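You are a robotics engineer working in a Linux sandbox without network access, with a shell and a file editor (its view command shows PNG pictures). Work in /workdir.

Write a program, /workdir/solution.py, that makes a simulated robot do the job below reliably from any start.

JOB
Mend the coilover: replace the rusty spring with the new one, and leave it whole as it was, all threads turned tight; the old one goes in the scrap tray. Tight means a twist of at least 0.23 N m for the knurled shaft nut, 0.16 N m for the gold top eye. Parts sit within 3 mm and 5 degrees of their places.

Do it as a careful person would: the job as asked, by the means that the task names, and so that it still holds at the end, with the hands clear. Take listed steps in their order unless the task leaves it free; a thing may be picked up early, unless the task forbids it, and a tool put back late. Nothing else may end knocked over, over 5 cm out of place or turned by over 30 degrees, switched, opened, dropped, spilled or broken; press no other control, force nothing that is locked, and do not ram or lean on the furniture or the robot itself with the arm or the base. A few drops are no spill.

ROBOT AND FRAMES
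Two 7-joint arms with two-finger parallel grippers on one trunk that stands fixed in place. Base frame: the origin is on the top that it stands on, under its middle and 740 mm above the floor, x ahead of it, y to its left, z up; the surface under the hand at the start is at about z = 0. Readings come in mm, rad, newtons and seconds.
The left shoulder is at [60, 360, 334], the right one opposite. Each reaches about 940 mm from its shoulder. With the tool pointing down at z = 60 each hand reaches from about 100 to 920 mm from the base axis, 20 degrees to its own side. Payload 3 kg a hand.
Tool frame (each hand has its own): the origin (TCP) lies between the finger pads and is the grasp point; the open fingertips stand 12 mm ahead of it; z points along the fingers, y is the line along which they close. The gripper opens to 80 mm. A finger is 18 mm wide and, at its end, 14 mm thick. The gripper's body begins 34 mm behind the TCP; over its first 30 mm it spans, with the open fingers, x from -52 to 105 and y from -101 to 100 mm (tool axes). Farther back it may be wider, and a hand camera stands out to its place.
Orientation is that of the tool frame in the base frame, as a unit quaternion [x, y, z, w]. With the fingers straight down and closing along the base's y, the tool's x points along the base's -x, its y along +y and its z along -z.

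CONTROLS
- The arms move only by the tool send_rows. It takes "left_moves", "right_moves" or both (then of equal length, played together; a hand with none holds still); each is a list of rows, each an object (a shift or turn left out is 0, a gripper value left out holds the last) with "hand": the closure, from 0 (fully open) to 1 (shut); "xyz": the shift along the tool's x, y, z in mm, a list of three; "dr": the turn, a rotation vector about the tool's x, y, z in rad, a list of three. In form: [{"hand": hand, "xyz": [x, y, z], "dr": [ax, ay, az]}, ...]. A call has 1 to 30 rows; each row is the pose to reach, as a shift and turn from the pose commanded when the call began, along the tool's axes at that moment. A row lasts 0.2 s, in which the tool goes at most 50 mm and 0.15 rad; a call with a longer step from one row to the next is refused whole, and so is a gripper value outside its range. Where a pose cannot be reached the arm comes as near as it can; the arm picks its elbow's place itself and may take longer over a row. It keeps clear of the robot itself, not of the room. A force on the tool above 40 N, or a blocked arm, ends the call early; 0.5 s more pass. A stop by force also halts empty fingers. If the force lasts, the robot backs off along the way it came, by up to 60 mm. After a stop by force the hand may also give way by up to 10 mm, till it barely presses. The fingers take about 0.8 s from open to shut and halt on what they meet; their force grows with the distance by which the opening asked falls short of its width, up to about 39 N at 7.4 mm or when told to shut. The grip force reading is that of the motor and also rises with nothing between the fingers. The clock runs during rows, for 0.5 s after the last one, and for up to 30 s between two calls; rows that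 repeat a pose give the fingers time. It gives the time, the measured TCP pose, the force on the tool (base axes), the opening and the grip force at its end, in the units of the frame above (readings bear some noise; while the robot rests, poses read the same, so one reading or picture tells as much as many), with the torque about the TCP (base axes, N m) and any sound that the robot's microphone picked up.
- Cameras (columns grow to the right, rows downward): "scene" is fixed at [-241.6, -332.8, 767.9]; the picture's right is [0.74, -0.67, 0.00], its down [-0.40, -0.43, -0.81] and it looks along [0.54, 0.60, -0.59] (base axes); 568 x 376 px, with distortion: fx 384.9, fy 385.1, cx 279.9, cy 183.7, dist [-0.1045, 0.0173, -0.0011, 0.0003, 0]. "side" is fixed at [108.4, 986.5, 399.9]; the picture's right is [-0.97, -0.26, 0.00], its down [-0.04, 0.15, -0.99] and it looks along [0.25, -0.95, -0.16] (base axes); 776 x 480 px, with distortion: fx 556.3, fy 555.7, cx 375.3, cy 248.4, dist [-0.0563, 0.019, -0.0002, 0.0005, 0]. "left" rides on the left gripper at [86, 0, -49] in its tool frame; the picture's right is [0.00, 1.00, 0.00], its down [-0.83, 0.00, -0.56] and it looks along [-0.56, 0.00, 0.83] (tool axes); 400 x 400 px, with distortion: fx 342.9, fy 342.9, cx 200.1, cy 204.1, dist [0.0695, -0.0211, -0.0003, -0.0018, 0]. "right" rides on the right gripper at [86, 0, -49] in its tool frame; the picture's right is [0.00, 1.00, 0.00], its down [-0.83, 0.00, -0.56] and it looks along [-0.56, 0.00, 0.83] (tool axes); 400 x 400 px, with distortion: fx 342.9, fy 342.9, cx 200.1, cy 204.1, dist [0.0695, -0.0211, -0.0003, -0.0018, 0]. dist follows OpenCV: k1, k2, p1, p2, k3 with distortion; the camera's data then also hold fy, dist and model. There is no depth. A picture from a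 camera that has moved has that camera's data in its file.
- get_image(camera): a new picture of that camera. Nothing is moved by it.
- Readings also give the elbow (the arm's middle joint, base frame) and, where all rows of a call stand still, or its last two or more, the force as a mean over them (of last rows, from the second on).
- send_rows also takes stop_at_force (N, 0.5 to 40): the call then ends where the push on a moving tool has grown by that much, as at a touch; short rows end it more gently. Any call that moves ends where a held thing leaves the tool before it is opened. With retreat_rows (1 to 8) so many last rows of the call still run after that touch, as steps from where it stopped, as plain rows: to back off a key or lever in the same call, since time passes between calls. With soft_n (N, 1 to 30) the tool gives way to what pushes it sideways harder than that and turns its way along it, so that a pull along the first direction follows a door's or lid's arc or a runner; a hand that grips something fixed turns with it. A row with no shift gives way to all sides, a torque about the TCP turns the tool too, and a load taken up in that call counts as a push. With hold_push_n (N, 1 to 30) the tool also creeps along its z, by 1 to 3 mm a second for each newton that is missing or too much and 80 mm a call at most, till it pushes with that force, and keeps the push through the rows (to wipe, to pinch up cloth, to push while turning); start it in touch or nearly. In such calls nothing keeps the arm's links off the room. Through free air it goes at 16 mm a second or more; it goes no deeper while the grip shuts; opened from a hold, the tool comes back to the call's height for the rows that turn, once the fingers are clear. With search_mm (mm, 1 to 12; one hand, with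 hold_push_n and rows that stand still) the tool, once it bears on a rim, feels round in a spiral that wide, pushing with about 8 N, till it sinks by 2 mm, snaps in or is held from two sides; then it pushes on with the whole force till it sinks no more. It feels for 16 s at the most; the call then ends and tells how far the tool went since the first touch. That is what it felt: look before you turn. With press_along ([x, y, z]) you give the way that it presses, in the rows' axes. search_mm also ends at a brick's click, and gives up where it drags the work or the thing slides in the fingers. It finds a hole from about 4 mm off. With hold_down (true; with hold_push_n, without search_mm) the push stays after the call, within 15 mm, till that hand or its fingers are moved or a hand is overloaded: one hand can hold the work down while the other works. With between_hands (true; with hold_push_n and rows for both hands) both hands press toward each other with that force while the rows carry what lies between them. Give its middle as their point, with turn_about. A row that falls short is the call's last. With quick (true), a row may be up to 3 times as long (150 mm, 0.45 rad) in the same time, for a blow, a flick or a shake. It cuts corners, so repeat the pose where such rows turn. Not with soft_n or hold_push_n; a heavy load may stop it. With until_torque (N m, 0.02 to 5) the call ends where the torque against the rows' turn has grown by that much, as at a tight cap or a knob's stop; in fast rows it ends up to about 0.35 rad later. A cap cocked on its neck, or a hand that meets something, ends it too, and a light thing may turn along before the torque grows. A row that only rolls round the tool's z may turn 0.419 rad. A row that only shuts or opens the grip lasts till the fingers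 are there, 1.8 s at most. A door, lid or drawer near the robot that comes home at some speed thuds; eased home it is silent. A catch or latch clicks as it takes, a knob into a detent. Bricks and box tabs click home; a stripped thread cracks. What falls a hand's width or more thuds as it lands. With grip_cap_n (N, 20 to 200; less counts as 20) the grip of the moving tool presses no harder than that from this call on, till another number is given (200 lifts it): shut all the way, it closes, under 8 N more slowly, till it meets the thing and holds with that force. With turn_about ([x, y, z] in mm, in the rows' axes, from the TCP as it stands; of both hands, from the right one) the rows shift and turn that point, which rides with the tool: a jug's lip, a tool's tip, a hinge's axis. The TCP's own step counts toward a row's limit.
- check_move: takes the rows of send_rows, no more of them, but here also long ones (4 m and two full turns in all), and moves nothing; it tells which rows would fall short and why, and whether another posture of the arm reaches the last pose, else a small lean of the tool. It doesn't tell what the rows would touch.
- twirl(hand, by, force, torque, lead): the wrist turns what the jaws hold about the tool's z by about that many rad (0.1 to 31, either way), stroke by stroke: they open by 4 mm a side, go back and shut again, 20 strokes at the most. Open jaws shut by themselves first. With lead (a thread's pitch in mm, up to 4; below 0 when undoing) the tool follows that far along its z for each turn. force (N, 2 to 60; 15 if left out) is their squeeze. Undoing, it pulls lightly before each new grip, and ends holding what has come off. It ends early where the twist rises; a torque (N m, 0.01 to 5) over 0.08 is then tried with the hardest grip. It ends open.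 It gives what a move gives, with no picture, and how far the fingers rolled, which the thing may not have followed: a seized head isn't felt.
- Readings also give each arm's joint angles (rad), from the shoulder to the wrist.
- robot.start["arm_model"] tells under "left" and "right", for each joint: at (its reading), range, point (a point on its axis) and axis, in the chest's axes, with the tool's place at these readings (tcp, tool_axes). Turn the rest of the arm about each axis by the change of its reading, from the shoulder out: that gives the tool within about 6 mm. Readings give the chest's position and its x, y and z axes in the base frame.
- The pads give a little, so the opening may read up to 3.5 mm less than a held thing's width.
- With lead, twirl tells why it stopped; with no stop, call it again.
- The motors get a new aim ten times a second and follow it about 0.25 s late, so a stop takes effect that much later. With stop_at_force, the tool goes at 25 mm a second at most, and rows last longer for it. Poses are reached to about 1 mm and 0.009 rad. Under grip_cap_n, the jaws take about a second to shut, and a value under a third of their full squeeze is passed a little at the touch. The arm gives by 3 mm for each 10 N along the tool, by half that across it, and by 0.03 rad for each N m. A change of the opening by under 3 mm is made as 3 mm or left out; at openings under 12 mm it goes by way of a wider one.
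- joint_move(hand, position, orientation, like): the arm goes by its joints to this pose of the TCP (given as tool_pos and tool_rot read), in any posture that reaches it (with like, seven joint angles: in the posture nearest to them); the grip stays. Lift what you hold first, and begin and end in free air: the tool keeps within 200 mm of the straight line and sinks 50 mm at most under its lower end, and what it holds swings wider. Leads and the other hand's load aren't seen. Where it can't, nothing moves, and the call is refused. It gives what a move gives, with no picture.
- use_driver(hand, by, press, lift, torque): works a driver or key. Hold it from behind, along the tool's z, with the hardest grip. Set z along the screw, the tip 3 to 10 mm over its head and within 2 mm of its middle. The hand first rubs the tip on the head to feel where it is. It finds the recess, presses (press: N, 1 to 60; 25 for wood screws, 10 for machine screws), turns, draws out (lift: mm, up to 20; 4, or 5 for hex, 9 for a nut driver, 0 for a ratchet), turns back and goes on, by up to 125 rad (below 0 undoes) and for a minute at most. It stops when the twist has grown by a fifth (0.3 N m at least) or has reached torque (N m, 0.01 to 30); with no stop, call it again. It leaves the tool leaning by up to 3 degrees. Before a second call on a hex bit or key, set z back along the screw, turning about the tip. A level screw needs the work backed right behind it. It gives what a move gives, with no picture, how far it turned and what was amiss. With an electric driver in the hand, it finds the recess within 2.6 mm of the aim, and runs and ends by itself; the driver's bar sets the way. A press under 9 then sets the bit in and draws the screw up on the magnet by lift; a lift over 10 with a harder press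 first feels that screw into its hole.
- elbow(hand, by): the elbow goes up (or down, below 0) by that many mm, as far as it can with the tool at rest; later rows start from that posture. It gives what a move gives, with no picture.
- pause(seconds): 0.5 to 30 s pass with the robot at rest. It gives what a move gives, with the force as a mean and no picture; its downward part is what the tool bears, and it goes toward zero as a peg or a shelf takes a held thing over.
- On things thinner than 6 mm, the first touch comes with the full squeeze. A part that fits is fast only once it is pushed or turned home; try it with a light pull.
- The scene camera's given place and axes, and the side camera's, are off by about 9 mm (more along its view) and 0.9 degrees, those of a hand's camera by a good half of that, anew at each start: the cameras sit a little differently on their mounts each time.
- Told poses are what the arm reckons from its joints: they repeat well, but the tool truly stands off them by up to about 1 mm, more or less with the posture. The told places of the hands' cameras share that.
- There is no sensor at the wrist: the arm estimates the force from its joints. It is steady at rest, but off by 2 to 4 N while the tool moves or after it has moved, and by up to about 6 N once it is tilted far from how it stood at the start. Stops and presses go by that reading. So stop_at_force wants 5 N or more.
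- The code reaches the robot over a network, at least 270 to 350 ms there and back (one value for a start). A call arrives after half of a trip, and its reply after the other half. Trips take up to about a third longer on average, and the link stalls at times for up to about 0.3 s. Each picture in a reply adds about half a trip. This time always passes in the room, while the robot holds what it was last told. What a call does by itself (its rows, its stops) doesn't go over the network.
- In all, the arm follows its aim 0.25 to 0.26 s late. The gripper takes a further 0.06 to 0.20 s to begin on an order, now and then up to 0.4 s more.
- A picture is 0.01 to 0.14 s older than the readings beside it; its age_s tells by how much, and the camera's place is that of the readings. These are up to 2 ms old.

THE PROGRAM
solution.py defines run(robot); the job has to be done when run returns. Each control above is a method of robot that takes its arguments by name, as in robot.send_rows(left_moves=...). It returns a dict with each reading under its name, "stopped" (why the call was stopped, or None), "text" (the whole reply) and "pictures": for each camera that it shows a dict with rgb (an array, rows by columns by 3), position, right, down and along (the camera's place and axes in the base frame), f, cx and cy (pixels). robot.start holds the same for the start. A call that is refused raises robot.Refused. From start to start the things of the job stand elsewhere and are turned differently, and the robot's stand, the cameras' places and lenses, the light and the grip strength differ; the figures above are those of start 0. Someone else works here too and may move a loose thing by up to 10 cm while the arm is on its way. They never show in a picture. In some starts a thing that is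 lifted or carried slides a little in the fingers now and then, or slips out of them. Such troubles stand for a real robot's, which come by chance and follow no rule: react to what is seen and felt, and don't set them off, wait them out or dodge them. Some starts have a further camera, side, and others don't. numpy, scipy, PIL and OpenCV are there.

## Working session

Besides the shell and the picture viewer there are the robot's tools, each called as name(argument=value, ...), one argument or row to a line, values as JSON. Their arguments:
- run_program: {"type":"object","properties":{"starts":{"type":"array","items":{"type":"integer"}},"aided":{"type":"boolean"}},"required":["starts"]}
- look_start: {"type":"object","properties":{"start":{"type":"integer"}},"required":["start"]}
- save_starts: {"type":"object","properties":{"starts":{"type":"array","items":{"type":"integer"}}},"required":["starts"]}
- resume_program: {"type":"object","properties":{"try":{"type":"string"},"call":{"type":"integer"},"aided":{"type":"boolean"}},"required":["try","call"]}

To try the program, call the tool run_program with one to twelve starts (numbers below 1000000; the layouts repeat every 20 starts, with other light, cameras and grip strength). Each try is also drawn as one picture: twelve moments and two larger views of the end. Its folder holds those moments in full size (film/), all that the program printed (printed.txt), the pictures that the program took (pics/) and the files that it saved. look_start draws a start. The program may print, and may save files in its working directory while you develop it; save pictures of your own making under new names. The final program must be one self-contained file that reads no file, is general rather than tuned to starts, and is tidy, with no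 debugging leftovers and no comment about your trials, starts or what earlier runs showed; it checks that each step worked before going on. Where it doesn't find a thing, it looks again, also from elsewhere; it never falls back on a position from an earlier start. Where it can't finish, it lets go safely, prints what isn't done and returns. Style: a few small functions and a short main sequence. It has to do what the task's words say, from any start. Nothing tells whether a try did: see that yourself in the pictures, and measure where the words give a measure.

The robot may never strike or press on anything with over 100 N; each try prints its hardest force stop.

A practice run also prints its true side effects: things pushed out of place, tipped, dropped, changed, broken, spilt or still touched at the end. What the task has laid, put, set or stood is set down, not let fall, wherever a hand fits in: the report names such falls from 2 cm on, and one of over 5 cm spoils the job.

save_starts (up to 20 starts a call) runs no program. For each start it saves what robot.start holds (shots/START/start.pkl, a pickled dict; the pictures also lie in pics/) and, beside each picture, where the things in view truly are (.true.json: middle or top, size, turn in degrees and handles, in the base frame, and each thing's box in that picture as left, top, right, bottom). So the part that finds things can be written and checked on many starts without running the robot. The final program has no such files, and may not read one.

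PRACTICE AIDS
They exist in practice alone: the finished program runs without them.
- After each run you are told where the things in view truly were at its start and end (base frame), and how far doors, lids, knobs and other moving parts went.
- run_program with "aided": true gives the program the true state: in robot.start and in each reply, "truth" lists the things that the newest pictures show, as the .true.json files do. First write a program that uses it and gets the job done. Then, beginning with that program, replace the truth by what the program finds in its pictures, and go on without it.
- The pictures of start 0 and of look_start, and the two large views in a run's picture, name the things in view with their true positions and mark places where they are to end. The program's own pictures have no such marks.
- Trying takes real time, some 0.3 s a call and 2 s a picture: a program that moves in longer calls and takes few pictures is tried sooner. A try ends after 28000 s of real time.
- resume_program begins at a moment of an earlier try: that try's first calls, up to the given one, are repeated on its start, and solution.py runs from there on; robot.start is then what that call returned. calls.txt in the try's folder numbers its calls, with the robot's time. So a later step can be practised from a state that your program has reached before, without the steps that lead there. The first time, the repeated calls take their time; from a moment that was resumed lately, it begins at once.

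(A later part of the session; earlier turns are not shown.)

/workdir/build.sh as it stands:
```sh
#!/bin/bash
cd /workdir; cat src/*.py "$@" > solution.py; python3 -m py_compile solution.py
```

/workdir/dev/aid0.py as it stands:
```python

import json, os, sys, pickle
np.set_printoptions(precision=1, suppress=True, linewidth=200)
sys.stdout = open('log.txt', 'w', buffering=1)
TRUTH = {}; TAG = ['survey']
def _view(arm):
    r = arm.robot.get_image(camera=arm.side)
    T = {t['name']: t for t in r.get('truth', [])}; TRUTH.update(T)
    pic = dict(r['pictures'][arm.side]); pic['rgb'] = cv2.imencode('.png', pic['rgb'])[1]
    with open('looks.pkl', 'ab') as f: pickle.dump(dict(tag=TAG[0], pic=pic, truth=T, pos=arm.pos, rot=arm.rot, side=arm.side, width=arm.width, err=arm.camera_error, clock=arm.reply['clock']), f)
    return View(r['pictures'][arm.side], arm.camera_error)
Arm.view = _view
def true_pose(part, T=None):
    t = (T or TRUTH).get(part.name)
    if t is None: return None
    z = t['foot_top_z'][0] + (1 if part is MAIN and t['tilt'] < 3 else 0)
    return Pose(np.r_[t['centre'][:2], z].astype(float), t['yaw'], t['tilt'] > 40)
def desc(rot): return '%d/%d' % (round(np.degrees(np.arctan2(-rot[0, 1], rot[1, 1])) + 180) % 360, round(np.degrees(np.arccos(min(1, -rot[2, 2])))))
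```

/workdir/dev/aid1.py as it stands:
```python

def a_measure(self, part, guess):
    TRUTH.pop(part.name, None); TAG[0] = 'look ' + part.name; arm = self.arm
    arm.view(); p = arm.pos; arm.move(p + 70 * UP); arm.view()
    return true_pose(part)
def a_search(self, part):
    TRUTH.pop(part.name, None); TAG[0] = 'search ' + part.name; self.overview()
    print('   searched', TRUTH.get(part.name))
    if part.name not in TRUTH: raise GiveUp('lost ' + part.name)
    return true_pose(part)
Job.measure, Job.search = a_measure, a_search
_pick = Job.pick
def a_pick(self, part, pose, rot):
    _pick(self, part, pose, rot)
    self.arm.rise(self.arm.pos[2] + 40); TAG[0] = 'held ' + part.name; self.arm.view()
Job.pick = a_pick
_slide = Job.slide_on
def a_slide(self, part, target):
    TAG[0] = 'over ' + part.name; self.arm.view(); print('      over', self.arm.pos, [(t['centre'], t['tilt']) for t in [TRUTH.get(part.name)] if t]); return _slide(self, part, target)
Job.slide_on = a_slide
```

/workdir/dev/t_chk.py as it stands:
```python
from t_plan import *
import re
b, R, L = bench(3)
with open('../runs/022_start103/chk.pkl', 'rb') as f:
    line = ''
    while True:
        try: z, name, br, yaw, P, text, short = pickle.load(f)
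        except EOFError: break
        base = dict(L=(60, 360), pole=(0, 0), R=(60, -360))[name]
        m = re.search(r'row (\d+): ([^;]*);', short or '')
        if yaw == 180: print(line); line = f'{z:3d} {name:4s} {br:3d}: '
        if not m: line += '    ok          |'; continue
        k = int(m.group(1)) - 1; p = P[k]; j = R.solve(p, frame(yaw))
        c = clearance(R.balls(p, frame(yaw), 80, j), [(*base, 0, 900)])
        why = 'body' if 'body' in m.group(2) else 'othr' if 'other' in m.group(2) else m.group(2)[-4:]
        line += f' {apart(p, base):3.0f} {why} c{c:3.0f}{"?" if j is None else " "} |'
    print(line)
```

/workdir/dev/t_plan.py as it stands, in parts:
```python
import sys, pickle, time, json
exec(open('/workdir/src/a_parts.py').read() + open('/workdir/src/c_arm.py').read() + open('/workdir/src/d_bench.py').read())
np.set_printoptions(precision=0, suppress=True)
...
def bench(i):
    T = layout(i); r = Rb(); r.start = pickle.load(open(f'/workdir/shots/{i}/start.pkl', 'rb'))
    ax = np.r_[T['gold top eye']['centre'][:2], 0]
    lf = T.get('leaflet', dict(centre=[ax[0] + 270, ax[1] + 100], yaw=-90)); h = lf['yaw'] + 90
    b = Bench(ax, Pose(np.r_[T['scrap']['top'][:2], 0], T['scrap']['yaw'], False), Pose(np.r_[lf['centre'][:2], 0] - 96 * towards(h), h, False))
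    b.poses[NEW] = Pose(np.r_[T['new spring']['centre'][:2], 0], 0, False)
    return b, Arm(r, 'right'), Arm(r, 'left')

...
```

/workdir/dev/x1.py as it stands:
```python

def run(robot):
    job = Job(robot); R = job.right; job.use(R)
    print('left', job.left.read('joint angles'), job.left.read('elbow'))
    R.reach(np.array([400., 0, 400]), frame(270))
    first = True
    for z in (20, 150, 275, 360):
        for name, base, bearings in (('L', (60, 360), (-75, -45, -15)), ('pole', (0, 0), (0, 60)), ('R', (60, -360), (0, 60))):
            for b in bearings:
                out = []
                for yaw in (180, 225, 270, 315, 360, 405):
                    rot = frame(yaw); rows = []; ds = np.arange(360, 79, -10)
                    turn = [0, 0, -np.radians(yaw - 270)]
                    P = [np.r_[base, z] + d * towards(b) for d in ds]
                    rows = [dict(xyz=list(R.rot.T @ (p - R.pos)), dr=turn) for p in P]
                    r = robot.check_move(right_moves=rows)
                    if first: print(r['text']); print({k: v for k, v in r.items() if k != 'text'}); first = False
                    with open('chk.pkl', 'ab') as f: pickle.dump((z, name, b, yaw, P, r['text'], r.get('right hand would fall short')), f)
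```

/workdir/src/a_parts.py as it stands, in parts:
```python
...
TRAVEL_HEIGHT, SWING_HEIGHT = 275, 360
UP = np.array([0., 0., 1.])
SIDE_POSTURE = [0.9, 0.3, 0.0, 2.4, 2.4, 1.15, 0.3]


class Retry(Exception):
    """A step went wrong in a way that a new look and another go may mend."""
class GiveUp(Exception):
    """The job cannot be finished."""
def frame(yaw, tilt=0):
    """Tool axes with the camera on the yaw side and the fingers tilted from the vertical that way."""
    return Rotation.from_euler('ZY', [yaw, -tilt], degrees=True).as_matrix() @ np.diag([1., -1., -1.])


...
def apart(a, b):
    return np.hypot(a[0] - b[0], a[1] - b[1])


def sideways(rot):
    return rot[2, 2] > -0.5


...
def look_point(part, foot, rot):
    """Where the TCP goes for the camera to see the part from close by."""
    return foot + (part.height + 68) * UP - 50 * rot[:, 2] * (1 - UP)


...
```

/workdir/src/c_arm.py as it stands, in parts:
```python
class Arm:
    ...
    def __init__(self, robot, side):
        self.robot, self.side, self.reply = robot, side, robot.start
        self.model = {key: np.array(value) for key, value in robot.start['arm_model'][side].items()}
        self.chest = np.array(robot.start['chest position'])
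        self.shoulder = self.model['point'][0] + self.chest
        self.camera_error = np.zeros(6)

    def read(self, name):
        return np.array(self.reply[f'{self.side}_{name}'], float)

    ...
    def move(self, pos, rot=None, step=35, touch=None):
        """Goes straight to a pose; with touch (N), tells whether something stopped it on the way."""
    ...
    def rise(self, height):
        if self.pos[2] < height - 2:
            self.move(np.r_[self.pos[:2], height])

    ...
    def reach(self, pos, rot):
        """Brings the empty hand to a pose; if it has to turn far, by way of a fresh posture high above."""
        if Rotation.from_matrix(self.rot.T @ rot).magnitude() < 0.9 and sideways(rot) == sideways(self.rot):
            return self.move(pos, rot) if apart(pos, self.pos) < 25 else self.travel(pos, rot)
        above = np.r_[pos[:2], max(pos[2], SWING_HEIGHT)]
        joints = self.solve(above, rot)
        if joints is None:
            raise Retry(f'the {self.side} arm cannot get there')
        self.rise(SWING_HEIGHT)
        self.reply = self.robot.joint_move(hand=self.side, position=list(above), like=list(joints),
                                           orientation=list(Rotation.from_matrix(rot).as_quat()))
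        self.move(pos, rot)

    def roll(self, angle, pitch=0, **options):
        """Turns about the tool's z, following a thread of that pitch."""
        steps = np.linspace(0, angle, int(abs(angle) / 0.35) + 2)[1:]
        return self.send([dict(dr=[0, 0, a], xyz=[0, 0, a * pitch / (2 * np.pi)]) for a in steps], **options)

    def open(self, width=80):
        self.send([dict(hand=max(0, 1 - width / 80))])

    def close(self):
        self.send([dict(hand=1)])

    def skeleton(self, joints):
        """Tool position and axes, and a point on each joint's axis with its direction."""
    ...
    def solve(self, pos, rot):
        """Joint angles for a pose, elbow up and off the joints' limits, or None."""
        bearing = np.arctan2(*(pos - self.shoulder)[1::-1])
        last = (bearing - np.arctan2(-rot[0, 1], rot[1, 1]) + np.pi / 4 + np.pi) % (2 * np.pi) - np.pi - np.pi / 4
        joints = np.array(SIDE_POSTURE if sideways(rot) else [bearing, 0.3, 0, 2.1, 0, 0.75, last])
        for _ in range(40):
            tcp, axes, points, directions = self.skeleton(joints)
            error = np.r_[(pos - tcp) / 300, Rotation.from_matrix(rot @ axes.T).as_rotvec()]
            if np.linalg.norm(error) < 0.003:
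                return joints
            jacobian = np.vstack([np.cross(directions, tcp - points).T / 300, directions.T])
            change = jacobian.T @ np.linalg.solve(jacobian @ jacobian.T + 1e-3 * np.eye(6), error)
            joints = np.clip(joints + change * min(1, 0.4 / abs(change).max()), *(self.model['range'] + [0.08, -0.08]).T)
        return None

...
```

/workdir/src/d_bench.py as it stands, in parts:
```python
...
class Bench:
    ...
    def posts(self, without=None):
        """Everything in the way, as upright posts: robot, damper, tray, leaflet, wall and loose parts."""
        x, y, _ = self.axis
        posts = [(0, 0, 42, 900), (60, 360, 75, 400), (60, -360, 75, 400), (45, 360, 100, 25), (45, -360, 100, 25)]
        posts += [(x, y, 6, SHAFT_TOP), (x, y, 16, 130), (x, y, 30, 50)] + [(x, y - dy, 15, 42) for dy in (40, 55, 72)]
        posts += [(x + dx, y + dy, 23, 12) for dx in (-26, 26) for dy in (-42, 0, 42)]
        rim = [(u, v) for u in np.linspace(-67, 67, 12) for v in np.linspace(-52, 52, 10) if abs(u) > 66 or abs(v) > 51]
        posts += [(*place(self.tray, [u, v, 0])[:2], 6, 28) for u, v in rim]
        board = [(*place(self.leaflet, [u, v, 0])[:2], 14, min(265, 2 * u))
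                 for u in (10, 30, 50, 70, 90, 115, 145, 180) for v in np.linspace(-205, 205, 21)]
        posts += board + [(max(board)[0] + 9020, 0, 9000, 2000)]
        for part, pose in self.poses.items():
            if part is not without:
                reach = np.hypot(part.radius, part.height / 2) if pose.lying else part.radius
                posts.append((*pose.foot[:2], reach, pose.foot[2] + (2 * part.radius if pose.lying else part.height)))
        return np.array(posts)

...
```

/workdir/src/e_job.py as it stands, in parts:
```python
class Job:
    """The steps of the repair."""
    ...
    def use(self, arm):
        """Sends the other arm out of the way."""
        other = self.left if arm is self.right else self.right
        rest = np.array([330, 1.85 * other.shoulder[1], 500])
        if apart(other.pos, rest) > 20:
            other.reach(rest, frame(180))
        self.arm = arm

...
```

```bash
cd /workdir; python3 - <<'E'
p='src/c_arm.py'; s=open(p).read()
s=s.replace('''        if Rotation.from_matrix(self.rot.T @ rot).magnitude() < 0.9 and sideways(rot) == sideways(self.rot):
''','''        turn = Rotation.from_matrix(self.rot.T @ rot).magnitude()
        if turn < 0.9 and sideways(rot) == sideways(self.rot) and not self.resting:
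''')
s=s.replace('''        above = np.r_[pos[:2], max(pos[2], SWING_HEIGHT)]
        joints = self.solve(above, rot)
        if joints is None:
            raise Retry(f'the {self.side} arm cannot get there')
        self.rise(SWING_HEIGHT)
        self.reply = self.robot.joint_move(hand=self.side, position=list(above), like=list(joints),
                                           orientation=list(Rotation.from_matrix(rot).as_quat()))
        self.move(pos, rot)
''','''        above = np.r_[pos[:2], max(pos[2], SWING_HEIGHT)]
        joints = self.solve(above, rot)
        if joints is None:
            raise Retry(f'the {self.side} arm cannot get there')
        self.swing(above, rot, joints)
        self.move(pos, rot)

    def swing(self, pos, rot, joints):
        self.rise(SWING_HEIGHT)
        self.reply = self.robot.joint_move(hand=self.side, position=list(pos), like=list(joints),
                                           orientation=list(Rotation.from_matrix(rot).as_quat()))
        self.resting = False

    def rest(self):
        """Folds the arm away, with the shoulder's narrow side to the table."""
        if not self.resting:
            self.swing(*self.skeleton(REST_POSTURE)[:2], REST_POSTURE)
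        self.resting = True
''')
s=s.replace("self.camera_error = np.zeros(6)","self.camera_error, self.resting = np.zeros(6), False")
s=s.replace('''        bearing = np.arctan2(*(pos - self.shoulder)[1::-1])
        last = (bearing - np.arctan2(-rot[0, 1], rot[1, 1]) + np.pi / 4 + np.pi) % (2 * np.pi) - np.pi - np.pi / 4
''','''        mirror = self.model['axis'][0, 2]
        bearing = mirror * np.arctan2(*(pos - self.shoulder)[1::-1])
        last = (bearing - mirror * np.arctan2(-rot[0, 1], rot[1, 1]) + 1.25 * np.pi) % (2 * np.pi) - 1.25 * np.pi
''')
open(p,'w').write(s)
p='src/a_parts.py'; s=open(p).read()
s=s.replace("SIDE_POSTURE = [0.9, 0.3, 0.0, 2.4, 2.4, 1.15, 0.3]","SIDE_POSTURE = [0.9, 0.3, 0.0, 2.4, 2.4, 1.15, 0.3]\nREST_POSTURE = [0.8, -0.5, -1.3, 1.7, -0.45, 1.55, 0.0]")
s=s.replace("return foot + (part.height + 68) * UP - 50 * rot[:, 2] * (1 - UP)","return foot + (part.height + 15) * UP - 60 * rot[:, 2]")
open(p,'w').write(s)
p='src/e_job.py'; s=open(p).read()
s=s.replace('''        other = self.left if arm is self.right else self.right
        rest = np.array([330, 1.85 * other.shoulder[1], 500])
        if apart(other.pos, rest) > 20:
            other.reach(rest, frame(180))
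''','''        (self.left if arm is self.right else self.right).rest()
''')
open(p,'w').write(s)
E
sed -i "s/for name, base, bearings in .*/for name, base, bearings in (('L', (60, 360), (-90, -75, -60, -45, -30, -15, 0)),):/; s/if first: .*/pass/; s/job.left.read('elbow'))/job.left.read('elbow'), job.left.pos)/" dev/x1.py; ./build.sh dev/aid0.py dev/x1.py
```

```text
(no output)
```

run_program(
  starts=[103],
  aided=true,
)

```text
start 103: the program ran to its end; ended at 59 s after 171 calls; force stops 0; side effects: none; picture: runs/023_start103/film.png
truly, at the start (base frame, mm): new spring middle [220.0, 307.0, 13.0], turned 61.0 degrees; red spring coupler middle [268.0, 170.0, 80.0], turned -90.0 degrees; yellow main spring middle [268.0, 170.0, 124.0], turned -90.0 degrees; white spring seat middle [268.0, 170.0, 166.0], turned -90.0 degrees; bronze thrust washer middle [268.0, 170.0, 176.0], turned -90.0 degrees; black top perch middle [268.0, 170.0, 186.0], turned -90.0 degrees; knurled shaft nut middle [268.0, 170.0, 197.0], turned -90.0 degrees; gold top eye middle [268.0, 170.0, 223.0], turned -90.0 degrees; rusty spring middle [268.0, 170.0, 63.0], turned -90.0 degrees; scrap top [457.0, -21.0, 4.0], turned -118.0 degrees; leaflet middle [546.0, 388.0, 133.0], turned -95.0 degrees
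truly, at the end (base frame, mm): new spring middle [220.0, 307.0, 13.0], turned 61.0 degrees; red spring coupler middle [268.0, 170.0, 80.0], turned -90.0 degrees; yellow main spring middle [268.0, 170.0, 124.0], turned -90.0 degrees; white spring seat middle [268.0, 170.0, 166.0], turned -90.0 degrees; bronze thrust washer middle [268.0, 170.0, 176.0], turned -90.0 degrees; black top perch middle [268.0, 170.0, 186.0], turned -90.0 degrees; knurled shaft nut middle [268.0, 170.0, 197.0], turned -90.0 degrees; gold top eye middle [268.0, 170.0, 223.0], turned -90.0 degrees; rusty spring middle [268.0, 170.0, 63.0], turned -90.0 degrees; scrap top [457.0, -21.0, 4.0], turned -118.0 degrees; scrap tray middle [457.0, -21.0, 14.0], turned -118.0 degrees
```

```bash
cd /workdir/dev; cat ../runs/023_start103/log.txt; sed -i 's/022_start103/023_start103/' t_chk.py; python3 t_chk.py
```

```text
left [ 0.8 -0.5 -1.3  1.7 -0.4  1.5 -0. ] [ 29.8 501.8 626.9] [436.6 756.1 497. ]

 20 L    -90:  360 body c259  | 360 body c262  | 360 body c308  | 360 body c262  | 360 body c259  | 360 body c278  |
 20 L    -75:  190 body c 89  | 180 body c 75  | 150 body c 94  | 150 body c 78  | 190 body c 84  | 180 body c 88  |
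 20 L    -60:  180 body c 88  | 190 body c 84  | 150 body c 78  | 150 body c 94  | 190 body c 85  | 200 body c 99  |
 20 L    -45:  160 body c 86  | 200 body c100  | 160 body c 67  | 150 body c 98  | 170 body c 77  | 200 body c100  |
 20 L    -30:  190 body c103  | 200 body c 99  | 180 body c 75  | 150 body c 94  | 150 body c 78  | 200 body c 94  |
 20 L    -15:  200 body c100  | 180 body c 88  | 200 body c 94  | 150 body c 78  | 150 body c 94  | 180 body c 75  |
 20 L      0:  360 ched c255? | 360 ched c278? | 360 ched c259? | 360 ched c262? | 360 ched c308? | 360 ched c262? |
150 L    -90:  360 body c259  | 310 body c213  | 360 body c308  | 340 body c242  | 300 body c199  | 300 body c219  |
150 L    -75:  160 othr c 59  | 140 othr c 35  | 120 othr c 64  | 120 othr c 52  | 160 othr c 54  | 140 othr c 51  |
150 L    -60:  150 othr c 60  | 160 othr c 54  | 120 body c 52  | 110 othr c 54  | 150 othr c 45  | 160 othr c 59  |
150 L    -45:  140 body c 69  | 160 othr c 60  | 140 body c 49  | 110 othr c 58  | 140 body c 49  | 160 othr c 60  |
150 L    -30:  130 othr c 49  | 160 othr c 59  | 150 body c 45  | 120 othr c 64  | 140 othr c 70  | 160 othr c 54  |
150 L    -15:  160 othr c 61  | 170 othr c 79  | 160 othr c 54  | 140 othr c 70  | 150 othr c 94  | 160 othr c 55  |
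150 L      0:  190 othr c 85  | 180 othr c104  | 180 othr c 80  | 150 othr c 58  | 160 othr c 93  | 190 othr c 95  |
275 L    -90:  360 body c259  | 200 othr c105  | 360 body c308  | 160 body c 67  | 200 othr c100  | 200 othr c123  |
275 L    -75:  160 othr c 59  | 190 othr c 85  | 140 othr c 84  | 130 othr c 61  | 170 othr c 64  | 180 othr c 88  |
275 L    -60:  150 othr c 60  | 170 othr c 64  | 140 othr c 70  | 120 othr c 64  | 150 othr c 45  | 170 othr c 69  |
275 L    -45:  150 othr c 77  | 160 othr c 60  | 140 othr c 49  | 120 othr c 68  | 150 othr c 58  | 160 othr c 60  |
275 L    -30:  150 othr c 66  | 170 othr c 69  | 150 othr c 45  | 120 othr c 64  | 150 othr c 78  | 170 othr c 64  |
275 L    -15:  170 othr c 70  | 190 othr c 98  | 170 othr c 64  | 140 othr c 70  | 150 othr c 94  | 190 othr c 85  |
275 L      0:  360 ched c255? | 360 ched c278? | 360 ched c259? | 360 ched c262? | 360 ched c308? | 360 ched c262? |
360 L    -90:  180 othr c 80  | 180 othr c 86  | 130 othr c 78  | 130 othr c 41  | 180 othr c 80  | 180 othr c104  |
360 L    -75:  130 othr c 30  | 170 othr c 65  | 130 othr c 74  | 110 othr c 43  | 140 othr c 34  | 170 othr c 79  |
360 L    -60:  110 othr c 25  | 150 othr c 44  | 130 othr c 61  |  90 othr c 35  | 100 othr c -1  | 150 othr c 49  |
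360 L    -45:  110 othr c 46  | 130 othr c 30  | 120 othr c 33  |  80 othr c 28  | 110 othr c 26  | 130 othr c 30  |
360 L    -30:  110 othr c 34  | 120 othr c 20  | 120 othr c 16  |    ok          | 110 othr c 43  | 120 othr c 15  |
360 L    -15:  120 othr c 23  | 140 othr c 51  | 130 othr c 25  |  80 othr c 19  | 120 othr c 64  | 140 othr c 35  |
360 L      0:  360 ched c255? | 360 ched c278? | 360 ched c259? | 360 ched c262? | 360 ched c308? | 360 ched c262? |
```

```bash
cd /workdir; python3 - <<'E'
p='src/d_bench.py'; s=open(p).read()
s=s.replace("(60, 360, 75, 400), (60, -360, 75, 400), (45, 360, 100, 25), (45, -360, 100, 25)]","(60, 360, 98, 450), (60, -360, 98, 450)]")
open(p,'w').write(s)
p='dev/aid0.py'; s=open(p).read()
s=s.replace("t['tilt'] > 40)","40 < t['tilt'] < 140)")
open(p,'w').write(s)
E
cat >> dev/aid1.py <<'E'
_bring = Job.bring; LOST = set()
def a_bring(self, part, goal):
    if part in LOST: return
    try: _bring(self, part, goal)
    except (GiveUp, Retry) as e:
        print('GAVE UP', part.name, e); LOST.add(part); self.bench.poses.pop(part, None); self.arm.open(); self.arm.rise(300)
Job.bring = a_bring
_gf = Job.grip_for
def a_gf(self, part, pose, goal):
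    if pose.lying: raise GiveUp('lying %s' % (pose,))
    return _gf(self, part, pose, goal)
Job.grip_for = a_gf
E
cd dev; python3 t_plan.py | cut -c1-200; cd ..; ./build.sh dev/aid0.py dev/aid1.py dev/trace.py
```

```text
0 [318. 170.] tower [460. -20.] 120/72 [-98. 110.] [ -98. -110.] [-118. -190.] [-158.  -70.] [ 122. -290.] [('right', '210/0', 10), ('right', '30/0', 16)] 1.0s
1 [268.  70.] tower [ 440. -120.] 120/72 [-108.   50.] [  92. -110.] [ -68. -130.] [-88. 150.] [-28. 210.] [('right', '300/20', 4), ('right', '240/0', 12)] 1.5s
2 [368. -30.] tower [160.  20.] 120/72 [-88.  90.] [-108.  -50.] [-48. 170.] [ 32. 210.] [ 152. -150.] [('right', '210/0', 8), ('right', '270/0', 19)] 4.5s
3 [268. 170.] tower [ 340. -140.] 90/72 [  -8. -150.] [-108.  -50.] [112. -50.] [-108. -150.] [ -48. -230.] [('right', '300/0', 10), ('right', '315/0', 1)] 0.6s
4 [368.  70.] tower [480.  80.] 120/72 [-108.  -10.] [ 92. -90.] [-88. 110.] [-108. -110.] [  -8. -170.] [('right', '240/0', 8), ('right', '285/0', 19)] 0.2s
5 [368. 120.] tower [220. 120.] 90/72 [-108.   80.] [-88. -80.] [112. -60.] [ -68. -160.] [-168. -100.] [('right', '180/0', 8), ('right', '270/20', 20)] 0.2s
6 [318. 170.] tower [180. 160.] 90/72 [-98.  90.] [-98. -90.] [  82. -110.] [  62. -190.] [-158. -150.] [('right', '225/0', 7), ('left', '255/35', 18)] 0.5s
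7 [368. 220.] tower [220. 220.] 90/72 [-108.   80.] [-88. -80.] [  52. -140.] [ -28. -160.] [-168. -100.] [('right', '300/0', 10), ('right', '30/20', 24)] 0.4s
8 [318. 120.] tower [180. 120.] 90/72 [   2. -140.] [ -98. -100.] [-118.  120.] [ 142. -100.] [ -78. -180.] [('right', '210/0', 10), ('right', '315/20', 17)] 0.2s
9 [318.  70.] tower [140. 220.] 105/72 [   2. -150.] [-98.  70.] [-118. -110.] [-158.   30.] [-58. 170.] [('right', '255/0', 8), ('right', '195/0', 10)] 1.8s
10 [268. 120.] tower [420.  40.] 90/72 [-108.    0.] [  72. -120.] [ -88. -120.] [  12. -160.] [  92. -200.] [('right', '315/20', 3), ('right', '285/0', 7)] 1.2s
11 [368. 120.] tower [220. 120.] 90/72 [-88.  80.] [-88. -80.] [-108. -160.] [-168. -100.] [-188.  100.] [('right', '300/0', 8), ('right', '270/0', 18)] 0.3s
12 [318.  20.] tower [480. -20.] 90/72 [-98.  20.] [  82. -100.] [-158.  -60.] [-158.  100.] [-18. 200.] [('right', '150/20', 7), ('right', '270/0', 16)] 0.4s
13 [368.  20.] tower [200.  60.] 105/72 [-108.  120.] [-108.  -40.] [-108. -120.] [-188.  -60.] [ -8. 200.] [('right', '210/0', 9), ('right', '255/20', 9)] 0.4s
14 [268.  20.] tower [ 280. -320.] 90/72 [-108.    0.] [  72. -120.] [  72. -200.] [-28. 200.] [ -8. 280.] [('right', '315/0', 9), ('right', '270/0', 24)] 7.0s
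15 [318.  70.] tower [540.   0.] 60/72 [-118.  -10.] [102. -50.] [ -78. -130.] [-78. 150.] [-158.  -90.] [('right', '300/0', 8), ('right', '285/0', 16)] 1.2s
16 [218.  70.] tower [400. -20.] 120/72 [ 222. -230.] [102. -50.] [ 262. -150.] [102. 230.] [ 162. -310.] [('right', '240/20', 4), ('right', '165/35', 10)] 3.7s
17 [368.  70.] tower [220. 100.] 90/72 [  -8. -150.] [-108.  -50.] [-128. -130.] [-128.  130.] [ 132. -130.] [('right', '225/0', 8), ('right', '285/20', 17)] 0.2s
18 [368.  70.] tower [220. 100.] 90/72 [-88. 110.] [-108.  -50.] [  92. -110.] [ -68. -130.] [  12. -170.] [('right', '315/0', 9), ('left', '210/0', 22)] 0.4s
19 [268.  70.] tower [380.  80.] 120/72 [-108.  -10.] [ 92. -90.] [-108. -110.] [-88. 150.] [  72. -170.] [('right', '240/20', 0), ('left', '225/20', 17)] 0.4s
```

run_program(
  starts=[200,201,202,203,204,205,206,207,208,209,210,211],
  aided=true,
)

```text
start 200: the program ran to its end; ended at 1269 s after 709 calls; force stops 0; side effects: none; picture: runs/024_start200/film.png
truly, at the start (base frame, mm): new spring middle [198.0, 177.0, 13.0], turned 117.0 degrees; red spring coupler middle [318.0, 170.0, 80.0], turned -90.0 degrees; yellow main spring middle [318.0, 170.0, 124.0], turned -90.0 degrees; white spring seat middle [318.0, 170.0, 166.0], turned -90.0 degrees; bronze thrust washer middle [318.0, 170.0, 176.0], turned -90.0 degrees; black top perch middle [318.0, 170.0, 186.0], turned -90.0 degrees; knurled shaft nut middle [318.0, 170.0, 197.0], turned -90.0 degrees; gold top eye middle [318.0, 170.0, 223.0], turned -90.0 degrees; rusty spring middle [318.0, 170.0, 63.0], turned -90.0 degrees; scrap top [322.0, -39.0, 4.0], turned -92.0 degrees; leaflet middle [598.0, 228.0, 133.0], turned -93.0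 degrees
truly, at the end (base frame, mm): new spring middle [318.0, 170.0, 63.0], turned 56.0 degrees; red spring coupler middle [318.0, 170.0, 80.0], turned -91.0 degrees; yellow main spring middle [318.0, 171.0, 124.0], turned -91.0 degrees; white spring seat middle [318.0, 170.0, 166.0], turned -92.0 degrees; bronze thrust washer middle [318.0, 170.0, 176.0], turned -93.0 degrees; black top perch middle [318.0, 170.0, 186.0], turned -94.0 degrees; knurled shaft nut middle [318.0, 170.0, 197.0], turned -96.0 degrees; gold top eye middle [318.0, 170.0, 223.0], turned -91.0 degrees; rusty spring middle [326.0, -31.0, 17.0], turned -119.0 degrees; scrap top [322.0, -39.0, 4.0], turned -92.0 degrees; leaflet middle [598.0, 228.0, 133.0], turned -93.0 degrees; scrap tray middle [322.0, -39.0, 14.0], turned -92.0 degrees

start 201: the program ran to its end; ended at 1272 s after 713 calls; force stops 0; side effects: none; picture: runs/024_start201/film.png
truly, at the start (base frame, mm): new spring middle [133.0, 41.0, 13.0], turned -10.0 degrees; red spring coupler middle [268.0, 70.0, 80.0], turned -90.0 degrees; yellow main spring middle [268.0, 70.0, 124.0], turned -90.0 degrees; white spring seat middle [268.0, 70.0, 166.0], turned -90.0 degrees; bronze thrust washer middle [268.0, 70.0, 176.0], turned -90.0 degrees; black top perch middle [268.0, 70.0, 186.0], turned -90.0 degrees; knurled shaft nut middle [268.0, 70.0, 197.0], turned -90.0 degrees; gold top eye middle [268.0, 70.0, 223.0], turned -90.0 degrees; rusty spring middle [268.0, 70.0, 63.0], turned -90.0 degrees; scrap top [289.0, -202.0, 4.0], turned -112.0 degrees
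truly, at the end (base frame, mm): new spring middle [268.0, 71.0, 63.0], turned 3.0 degrees; red spring coupler middle [268.0, 71.0, 80.0], turned -91.0 degrees; yellow main spring middle [268.0, 70.0, 124.0], turned -91.0 degrees; white spring seat middle [268.0, 70.0, 166.0], turned -94.0 degrees; bronze thrust washer middle [268.0, 70.0, 176.0], turned -109.0 degrees; black top perch middle [268.0, 70.0, 186.0], turned -95.0 degrees; knurled shaft nut middle [268.0, 70.0, 197.0], turned -97.0 degrees; gold top eye middle [268.0, 70.0, 223.0], turned -91.0 degrees; rusty spring middle [287.0, -191.0, 17.0], turned -44.0 degrees; scrap top [289.0, -202.0, 4.0], turned -112.0 degrees; leaflet middle [510.0, 125.0, 133.0], turned -80.0 degrees

start 202: the program ran to its end; ended at 1271 s after 707 calls; force stops 0; side effects: none; picture: runs/024_start202/film.png
truly, at the start (base frame, mm): new spring middle [406.0, 276.0, 13.0], turned 46.0 degrees; red spring coupler middle [368.0, -30.0, 80.0], turned -90.0 degrees; yellow main spring middle [368.0, -30.0, 124.0], turned -90.0 degrees; white spring seat middle [368.0, -30.0, 166.0], turned -90.0 degrees; bronze thrust washer middle [368.0, -30.0, 176.0], turned -90.0 degrees; black top perch middle [368.0, -30.0, 186.0], turned -90.0 degrees; knurled shaft nut middle [368.0, -30.0, 197.0], turned -90.0 degrees; gold top eye middle [368.0, -30.0, 223.0], turned -90.0 degrees; rusty spring middle [368.0, -30.0, 63.0], turned -90.0 degrees; scrap top [388.0, -234.0, 4.0], turned -95.0 degrees; leaflet middle [624.0, 108.0, 133.0], turned -85.0 degrees; scrap tray middle [388.0, -234.0, 14.0], turned -95.0 degrees
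truly, at the end (base frame, mm): new spring middle [368.0, -30.0, 63.0], turned 17.0 degrees; red spring coupler middle [368.0, -29.0, 80.0], turned -91.0 degrees; yellow main spring middle [368.0, -30.0, 124.0], turned -91.0 degrees; white spring seat middle [368.0, -30.0, 166.0], turned -92.0 degrees; bronze thrust washer middle [368.0, -29.0, 176.0], turned -93.0 degrees; black top perch middle [368.0, -30.0, 186.0], turned -94.0 degrees; knurled shaft nut middle [368.0, -30.0, 197.0], turned -97.0 degrees; gold top eye middle [368.0, -30.0, 223.0], turned -91.0 degrees; rusty spring middle [387.0, -237.0, 17.0], turned -120.0 degrees; scrap top [388.0, -234.0, 4.0], turned -95.0 degrees; leaflet middle [624.0, 108.0, 133.0], turned -85.0 degrees; scrap tray middle [388.0, -234.0, 14.0], turned -95.0 degrees

start 203: the program ran to its end; ended at 1324 s after 763 calls; force stops 2, the hardest at 40 N; side effects: none; picture: runs/024_start203/film.png
truly, at the start (base frame, mm): new spring middle [220.0, 307.0, 13.0], turned 61.0 degrees; red spring coupler middle [268.0, 170.0, 80.0], turned -90.0 degrees; yellow main spring middle [268.0, 170.0, 124.0], turned -90.0 degrees; white spring seat middle [268.0, 170.0, 166.0], turned -90.0 degrees; bronze thrust washer middle [268.0, 170.0, 176.0], turned -90.0 degrees; black top perch middle [268.0, 170.0, 186.0], turned -90.0 degrees; knurled shaft nut middle [268.0, 170.0, 197.0], turned -90.0 degrees; gold top eye middle [268.0, 170.0, 223.0], turned -90.0 degrees; rusty spring middle [268.0, 170.0, 63.0], turned -90.0 degrees; scrap top [457.0, -21.0, 4.0], turned -118.0 degrees; leaflet middle [546.0, 388.0, 133.0], turned -95.0 degrees; scrap tray middle [457.0, -21.0, 14.0], turned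 -118.0 degrees
truly, at the end (base frame, mm): new spring middle [268.0, 170.0, 63.0], turned -20.0 degrees; red spring coupler middle [268.0, 170.0, 80.0], turned -94.0 degrees; yellow main spring middle [268.0, 171.0, 124.0], turned -91.0 degrees; white spring seat middle [269.0, 170.0, 166.0], turned -92.0 degrees; bronze thrust washer middle [268.0, 170.0, 176.0], turned -93.0 degrees; black top perch middle [268.0, 170.0, 186.0], turned -94.0 degrees; knurled shaft nut middle [268.0, 170.0, 197.0], turned -98.0 degrees; gold top eye middle [268.0, 170.0, 223.0], turned -92.0 degrees; rusty spring middle [455.0, -28.0, 17.0], turned -29.0 degrees; scrap top [457.0, -21.0, 4.0], turned -118.0 degrees

start 204: the program ran to its end; ended at 1332 s after 766 calls; force stops 0; side effects: none; picture: runs/024_start204/film.png
truly, at the start (base frame, mm): new spring middle [360.0, 290.0, 13.0], turned -143.0 degrees; red spring coupler middle [368.0, 70.0, 80.0], turned -90.0 degrees; yellow main spring middle [368.0, 70.0, 124.0], turned -90.0 degrees; white spring seat middle [368.0, 70.0, 166.0], turned -90.0 degrees; bronze thrust washer middle [368.0, 70.0, 176.0], turned -90.0 degrees; black top perch middle [368.0, 70.0, 186.0], turned -90.0 degrees; knurled shaft nut middle [368.0, 70.0, 197.0], turned -90.0 degrees; gold top eye middle [368.0, 70.0, 223.0], turned -90.0 degrees; rusty spring middle [368.0, 70.0, 63.0], turned -90.0 degrees; scrap top [469.0, -258.0, 4.0], turned -65.0 degrees; leaflet middle [575.0, 350.0, 133.0], turned -103.0 degrees
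truly, at the end (base frame, mm): new spring middle [368.0, 70.0, 63.0], turned 168.0 degrees; red spring coupler middle [368.0, 70.0, 80.0], turned -95.0 degrees; yellow main spring middle [368.0, 69.0, 124.0], turned -90.0 degrees; white spring seat middle [368.0, 70.0, 166.0], turned -92.0 degrees; bronze thrust washer middle [368.0, 70.0, 176.0], turned -89.0 degrees; black top perch middle [368.0, 70.0, 186.0], turned -94.0 degrees; knurled shaft nut middle [368.0, 70.0, 197.0], turned -97.0 degrees; gold top eye middle [368.0, 70.0, 223.0], turned -93.0 degrees; rusty spring middle [472.0, -260.0, 17.0], turned -75.0 degrees

start 205: the program ran to its end; ended at 2419 s after 1410 calls; force stops 6, the hardest at 40 N; side effects: none; picture: runs/024_start205/film.png
truly, at the start (base frame, mm): new spring middle [329.0, 255.0, 13.0], turned -34.0 degrees; red spring coupler middle [368.0, 120.0, 80.0], turned -90.0 degrees; yellow main spring middle [368.0, 120.0, 124.0], turned -90.0 degrees; white spring seat middle [368.0, 120.0, 166.0], turned -90.0 degrees; black top perch middle [368.0, 120.0, 186.0], turned -90.0 degrees; knurled shaft nut middle [368.0, 120.0, 197.0], turned -90.0 degrees; gold top eye middle [368.0, 120.0, 223.0], turned -90.0 degrees; rusty spring middle [368.0, 120.0, 63.0], turned -90.0 degrees; scrap top [438.0, -118.0, 4.0], turned -54.0 degrees; leaflet middle [546.0, 400.0, 133.0], turned -90.0 degrees
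truly, at the end (base frame, mm): new spring middle [365.0, 224.0, 25.0], turned -51.0 degrees; red spring coupler middle [368.0, 120.0, 62.0], turned -85.0 degrees; yellow main spring middle [369.0, 119.0, 106.0], turned -90.0 degrees; white spring seat middle [368.0, 120.0, 148.0], turned -109.0 degrees; black top perch middle [368.0, 120.0, 168.0], turned -96.0 degrees; knurled shaft nut middle [368.0, 120.0, 197.0], turned -92.0 degrees; gold top eye middle [98.0, 132.0, 14.0], turned 52.0 degrees; rusty spring middle [438.0, -119.0, 17.0], turned 180.0 degrees; leaflet middle [546.0, 400.0, 133.0], turned -90.0 degrees

start 206: the program ran to its end; ended at 2530 s after 1465 calls; force stops 8, the hardest at 40 N; side effects: none; picture: runs/024_start206/film.png
truly, at the start (base frame, mm): new spring middle [293.0, 332.0, 13.0], turned -109.0 degrees; red spring coupler middle [318.0, 170.0, 80.0], turned -90.0 degrees; yellow main spring middle [318.0, 170.0, 124.0], turned -90.0 degrees; white spring seat middle [318.0, 170.0, 166.0], turned -90.0 degrees; bronze thrust washer middle [318.0, 170.0, 176.0], turned -90.0 degrees; black top perch middle [318.0, 170.0, 186.0], turned -90.0 degrees; knurled shaft nut middle [318.0, 170.0, 197.0], turned -90.0 degrees; gold top eye middle [318.0, 170.0, 223.0], turned -90.0 degrees; rusty spring middle [318.0, 170.0, 63.0], turned -90.0 degrees; scrap top [271.0, -97.0, 4.0], turned -82.0 degrees; leaflet middle [570.0, 284.0, 133.0], turned -95.0 degrees
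truly, at the end (base frame, mm): new spring middle [293.0, 332.0, 13.0], turned -109.0 degrees; red spring coupler middle [318.0, 170.0, 62.0], turned -81.0 degrees; yellow main spring middle [317.0, 170.0, 106.0], turned -91.0 degrees; white spring seat middle [318.0, 170.0, 148.0], turned -91.0 degrees; bronze thrust washer middle [318.0, 170.0, 158.0], turned -89.0 degrees; black top perch middle [318.0, 170.0, 168.0], turned -75.0 degrees; knurled shaft nut middle [421.0, 161.0, 5.0], turned 0.0 degrees; gold top eye middle [318.0, 27.0, 14.0], turned 14.0 degrees; rusty spring middle [270.0, -99.0, 17.0], turned -135.0 degrees; scrap top [271.0, -97.0, 4.0], turned -82.0 degrees; scrap tray middle [271.0, -97.0, 14.0], turned -82.0 degrees; leaflet middle [599.0, 284.0, 133.0], turned -89.0 degrees

start 207: the program ran to its end; ended at 2242 s after 1246 calls; force stops 2, the hardest at 40 N; side effects: none; picture: runs/024_start207/film.png
truly, at the start (base frame, mm): new spring middle [320.0, 423.0, 13.0], turned 24.0 degrees; red spring coupler middle [368.0, 220.0, 80.0], turned -90.0 degrees; yellow main spring middle [368.0, 220.0, 124.0], turned -90.0 degrees; white spring seat middle [368.0, 220.0, 166.0], turned -90.0 degrees; bronze thrust washer middle [368.0, 220.0, 176.0], turned -90.0 degrees; black top perch middle [368.0, 220.0, 186.0], turned -90.0 degrees; knurled shaft nut middle [368.0, 220.0, 197.0], turned -90.0 degrees; gold top eye middle [368.0, 220.0, 223.0], turned -90.0 degrees; rusty spring middle [368.0, 220.0, 63.0], turned -90.0 degrees; scrap top [429.0, -76.0, 4.0], turned -118.0 degrees
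truly, at the end (base frame, mm): new spring middle [368.0, 220.0, 63.0], turned -90.0 degrees; red spring coupler middle [368.0, 220.0, 80.0], turned -93.0 degrees; yellow main spring middle [367.0, 220.0, 124.0], turned -67.0 degrees; white spring seat middle [359.0, 63.0, 12.0], turned -93.0 degrees; bronze thrust washer middle [368.0, 220.0, 168.0], turned -104.0 degrees; black top perch middle [368.0, 219.0, 178.0], turned -89.0 degrees; knurled shaft nut middle [368.0, 220.0, 197.0], turned -92.0 degrees; gold top eye middle [340.0, 32.0, 9.0], turned -76.0 degrees; rusty spring middle [433.0, -71.0, 17.0], turned -60.0 degrees; scrap top [429.0, -76.0, 4.0], turned -118.0 degrees; leaflet middle [574.0, 277.0, 133.0], turned -76.0 degrees

start 208: the program ran to its end; ended at 1362 s after 784 calls; force stops 2, the hardest at 40 N; side effects: none; picture: runs/024_start208/film.png
truly, at the start (base frame, mm): new spring middle [283.0, 224.0, 13.0], turned 17.0 degrees; red spring coupler middle [318.0, 120.0, 80.0], turned -90.0 degrees; yellow main spring middle [318.0, 120.0, 124.0], turned -90.0 degrees; white spring seat middle [318.0, 120.0, 166.0], turned -90.0 degrees; bronze thrust washer middle [318.0, 120.0, 176.0], turned -90.0 degrees; black top perch middle [318.0, 120.0, 186.0], turned -90.0 degrees; knurled shaft nut middle [318.0, 120.0, 197.0], turned -90.0 degrees; gold top eye middle [318.0, 120.0, 223.0], turned -90.0 degrees; rusty spring middle [318.0, 120.0, 63.0], turned -90.0 degrees; scrap top [514.0, -128.0, 4.0], turned -92.0 degrees; leaflet middle [507.0, 319.0, 133.0], turned -98.0 degrees
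truly, at the end (base frame, mm): new spring middle [318.0, 120.0, 63.0], turned -43.0 degrees; red spring coupler middle [318.0, 121.0, 80.0], turned -90.0 degrees; yellow main spring middle [318.0, 121.0, 124.0], turned -90.0 degrees; white spring seat middle [318.0, 121.0, 166.0], turned -90.0 degrees; bronze thrust washer middle [379.0, 14.0, 4.0], turned -26.0 degrees; black top perch middle [425.0, 36.0, 6.0], turned -31.0 degrees; knurled shaft nut middle [318.0, 120.0, 197.0], turned -92.0 degrees; gold top eye middle [318.0, 120.0, 223.0], turned -91.0 degrees; rusty spring middle [495.0, -129.0, 17.0], turned -134.0 degrees; scrap top [513.0, -128.0, 4.0], turned -92.0 degrees; leaflet middle [552.0, 346.0, 133.0], turned -86.0 degrees

start 209: the program ran to its end; ended at 542 s after 315 calls; force stops 0; side effects: none; picture: runs/024_start209/film.png
truly, at the start (base frame, mm): new spring middle [228.0, 49.0, 13.0], turned -161.0 degrees; red spring coupler middle [318.0, 70.0, 80.0], turned -90.0 degrees; yellow main spring middle [318.0, 70.0, 124.0], turned -90.0 degrees; white spring seat middle [318.0, 70.0, 166.0], turned -90.0 degrees; black top perch middle [318.0, 70.0, 186.0], turned -90.0 degrees; knurled shaft nut middle [318.0, 70.0, 197.0], turned -90.0 degrees; gold top eye middle [318.0, 70.0, 223.0], turned -90.0 degrees; rusty spring middle [318.0, 70.0, 63.0], turned -90.0 degrees; scrap top [349.0, -222.0, 4.0], turned -51.0 degrees; leaflet middle [544.0, 363.0, 133.0], turned -83.0 degrees
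truly, at the end (base frame, mm): new spring middle [228.0, 49.0, 13.0], turned -161.0 degrees; red spring coupler middle [318.0, 70.0, 80.0], turned -90.0 degrees; yellow main spring middle [330.0, 372.0, 26.0], turned -165.0 degrees; white spring seat middle [260.0, 241.0, 6.0], turned -75.0 degrees; bronze thrust washer middle [381.0, -79.0, 4.0], turned -75.0 degrees; black top perch middle [221.0, -38.0, 6.0], turned -120.0 degrees; knurled shaft nut middle [420.0, -21.0, 5.0], turned -45.0 degrees; gold top eye middle [228.0, 152.0, 20.0], turned -83.0 degrees; rusty spring middle [318.0, 70.0, 63.0], turned -90.0 degrees; scrap top [349.0, -222.0, 4.0], turned -51.0 degrees; scrap tray middle [349.0, -222.0, 14.0], turned -51.0 degrees; leaflet middle [544.0, 363.0, 133.0], turned -83.0 degrees
CRASH

start 210: the program ran to its end; ended at 3382 s after 1892 calls; force stops 5, the hardest at 40 N; side effects: none; picture: runs/024_start210/film.png
truly, at the start (base frame, mm): new spring middle [161.0, 217.0, 13.0], turned -167.0 degrees; red spring coupler middle [268.0, 120.0, 80.0], turned -90.0 degrees; yellow main spring middle [268.0, 120.0, 124.0], turned -90.0 degrees; white spring seat middle [268.0, 120.0, 166.0], turned -90.0 degrees; bronze thrust washer middle [268.0, 120.0, 176.0], turned -90.0 degrees; black top perch middle [268.0, 120.0, 186.0], turned -90.0 degrees; knurled shaft nut middle [268.0, 120.0, 197.0], turned -90.0 degrees; gold top eye middle [268.0, 120.0, 223.0], turned -90.0 degrees; rusty spring middle [268.0, 120.0, 63.0], turned -90.0 degrees; scrap top [251.0, -237.0, 4.0], turned -104.0 degrees; leaflet middle [537.0, 322.0, 133.0], turned -86.0 degrees
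truly, at the end (base frame, mm): new spring middle [268.0, 120.0, 105.0], turned 178.0 degrees; red spring coupler middle [268.0, 120.0, 62.0], turned -95.0 degrees; yellow main spring middle [425.0, 66.0, 40.0], turned -77.0 degrees; white spring seat middle [268.0, 120.0, 136.0], turned -90.0 degrees; bronze thrust washer middle [360.0, -19.0, 4.0], turned -30.0 degrees; black top perch middle [268.0, 120.0, 148.0], turned -91.0 degrees; knurled shaft nut middle [268.0, 120.0, 197.0], turned -94.0 degrees; gold top eye middle [268.0, 120.0, 223.0], turned -91.0 degrees; rusty spring middle [269.0, 119.0, 79.0], turned 87.0 degrees; scrap top [251.0, -237.0, 4.0], turned -104.0 degrees; leaflet middle [537.0, 322.0, 133.0], turned -86.0 degrees

start 211: the program ran to its end; ended at 2988 s after 1646 calls; force stops 11, the hardest at 40 N; side effects: none; picture: runs/024_start211/film.png
truly, at the start (base frame, mm): new spring middle [282.0, 338.0, 13.0], turned -160.0 degrees; red spring coupler middle [368.0, 120.0, 80.0], turned -90.0 degrees; yellow main spring middle [368.0, 120.0, 124.0], turned -90.0 degrees; white spring seat middle [368.0, 120.0, 166.0], turned -90.0 degrees; bronze thrust washer middle [368.0, 120.0, 176.0], turned -90.0 degrees; black top perch middle [368.0, 120.0, 186.0], turned -90.0 degrees; knurled shaft nut middle [368.0, 120.0, 197.0], turned -90.0 degrees; gold top eye middle [368.0, 120.0, 223.0], turned -90.0 degrees; rusty spring middle [368.0, 120.0, 63.0], turned -90.0 degrees; scrap top [363.0, -121.0, 4.0], turned -114.0 degrees; leaflet middle [554.0, 213.0, 133.0], turned -81.0 degrees
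truly, at the end (base frame, mm): new spring middle [367.0, 118.0, 105.0], turned 157.0 degrees; red spring coupler middle [368.0, 120.0, 62.0], turned -120.0 degrees; yellow main spring middle [222.0, 121.0, 40.0], turned -14.0 degrees; white spring seat middle [368.0, 120.0, 136.0], turned -94.0 degrees; bronze thrust washer middle [368.0, 120.0, 146.0], turned -96.0 degrees; black top perch middle [368.0, 120.0, 156.0], turned -90.0 degrees; knurled shaft nut middle [281.0, 40.0, 5.0], turned -165.0 degrees; gold top eye middle [205.0, 165.0, 9.0], turned 81.0 degrees; rusty spring middle [368.0, 119.0, 79.0], turned -170.0 degrees; scrap top [363.0, -121.0, 4.0], turned -114.0 degrees; leaflet middle [554.0, 213.0, 133.0], turned -81.0 degrees
```

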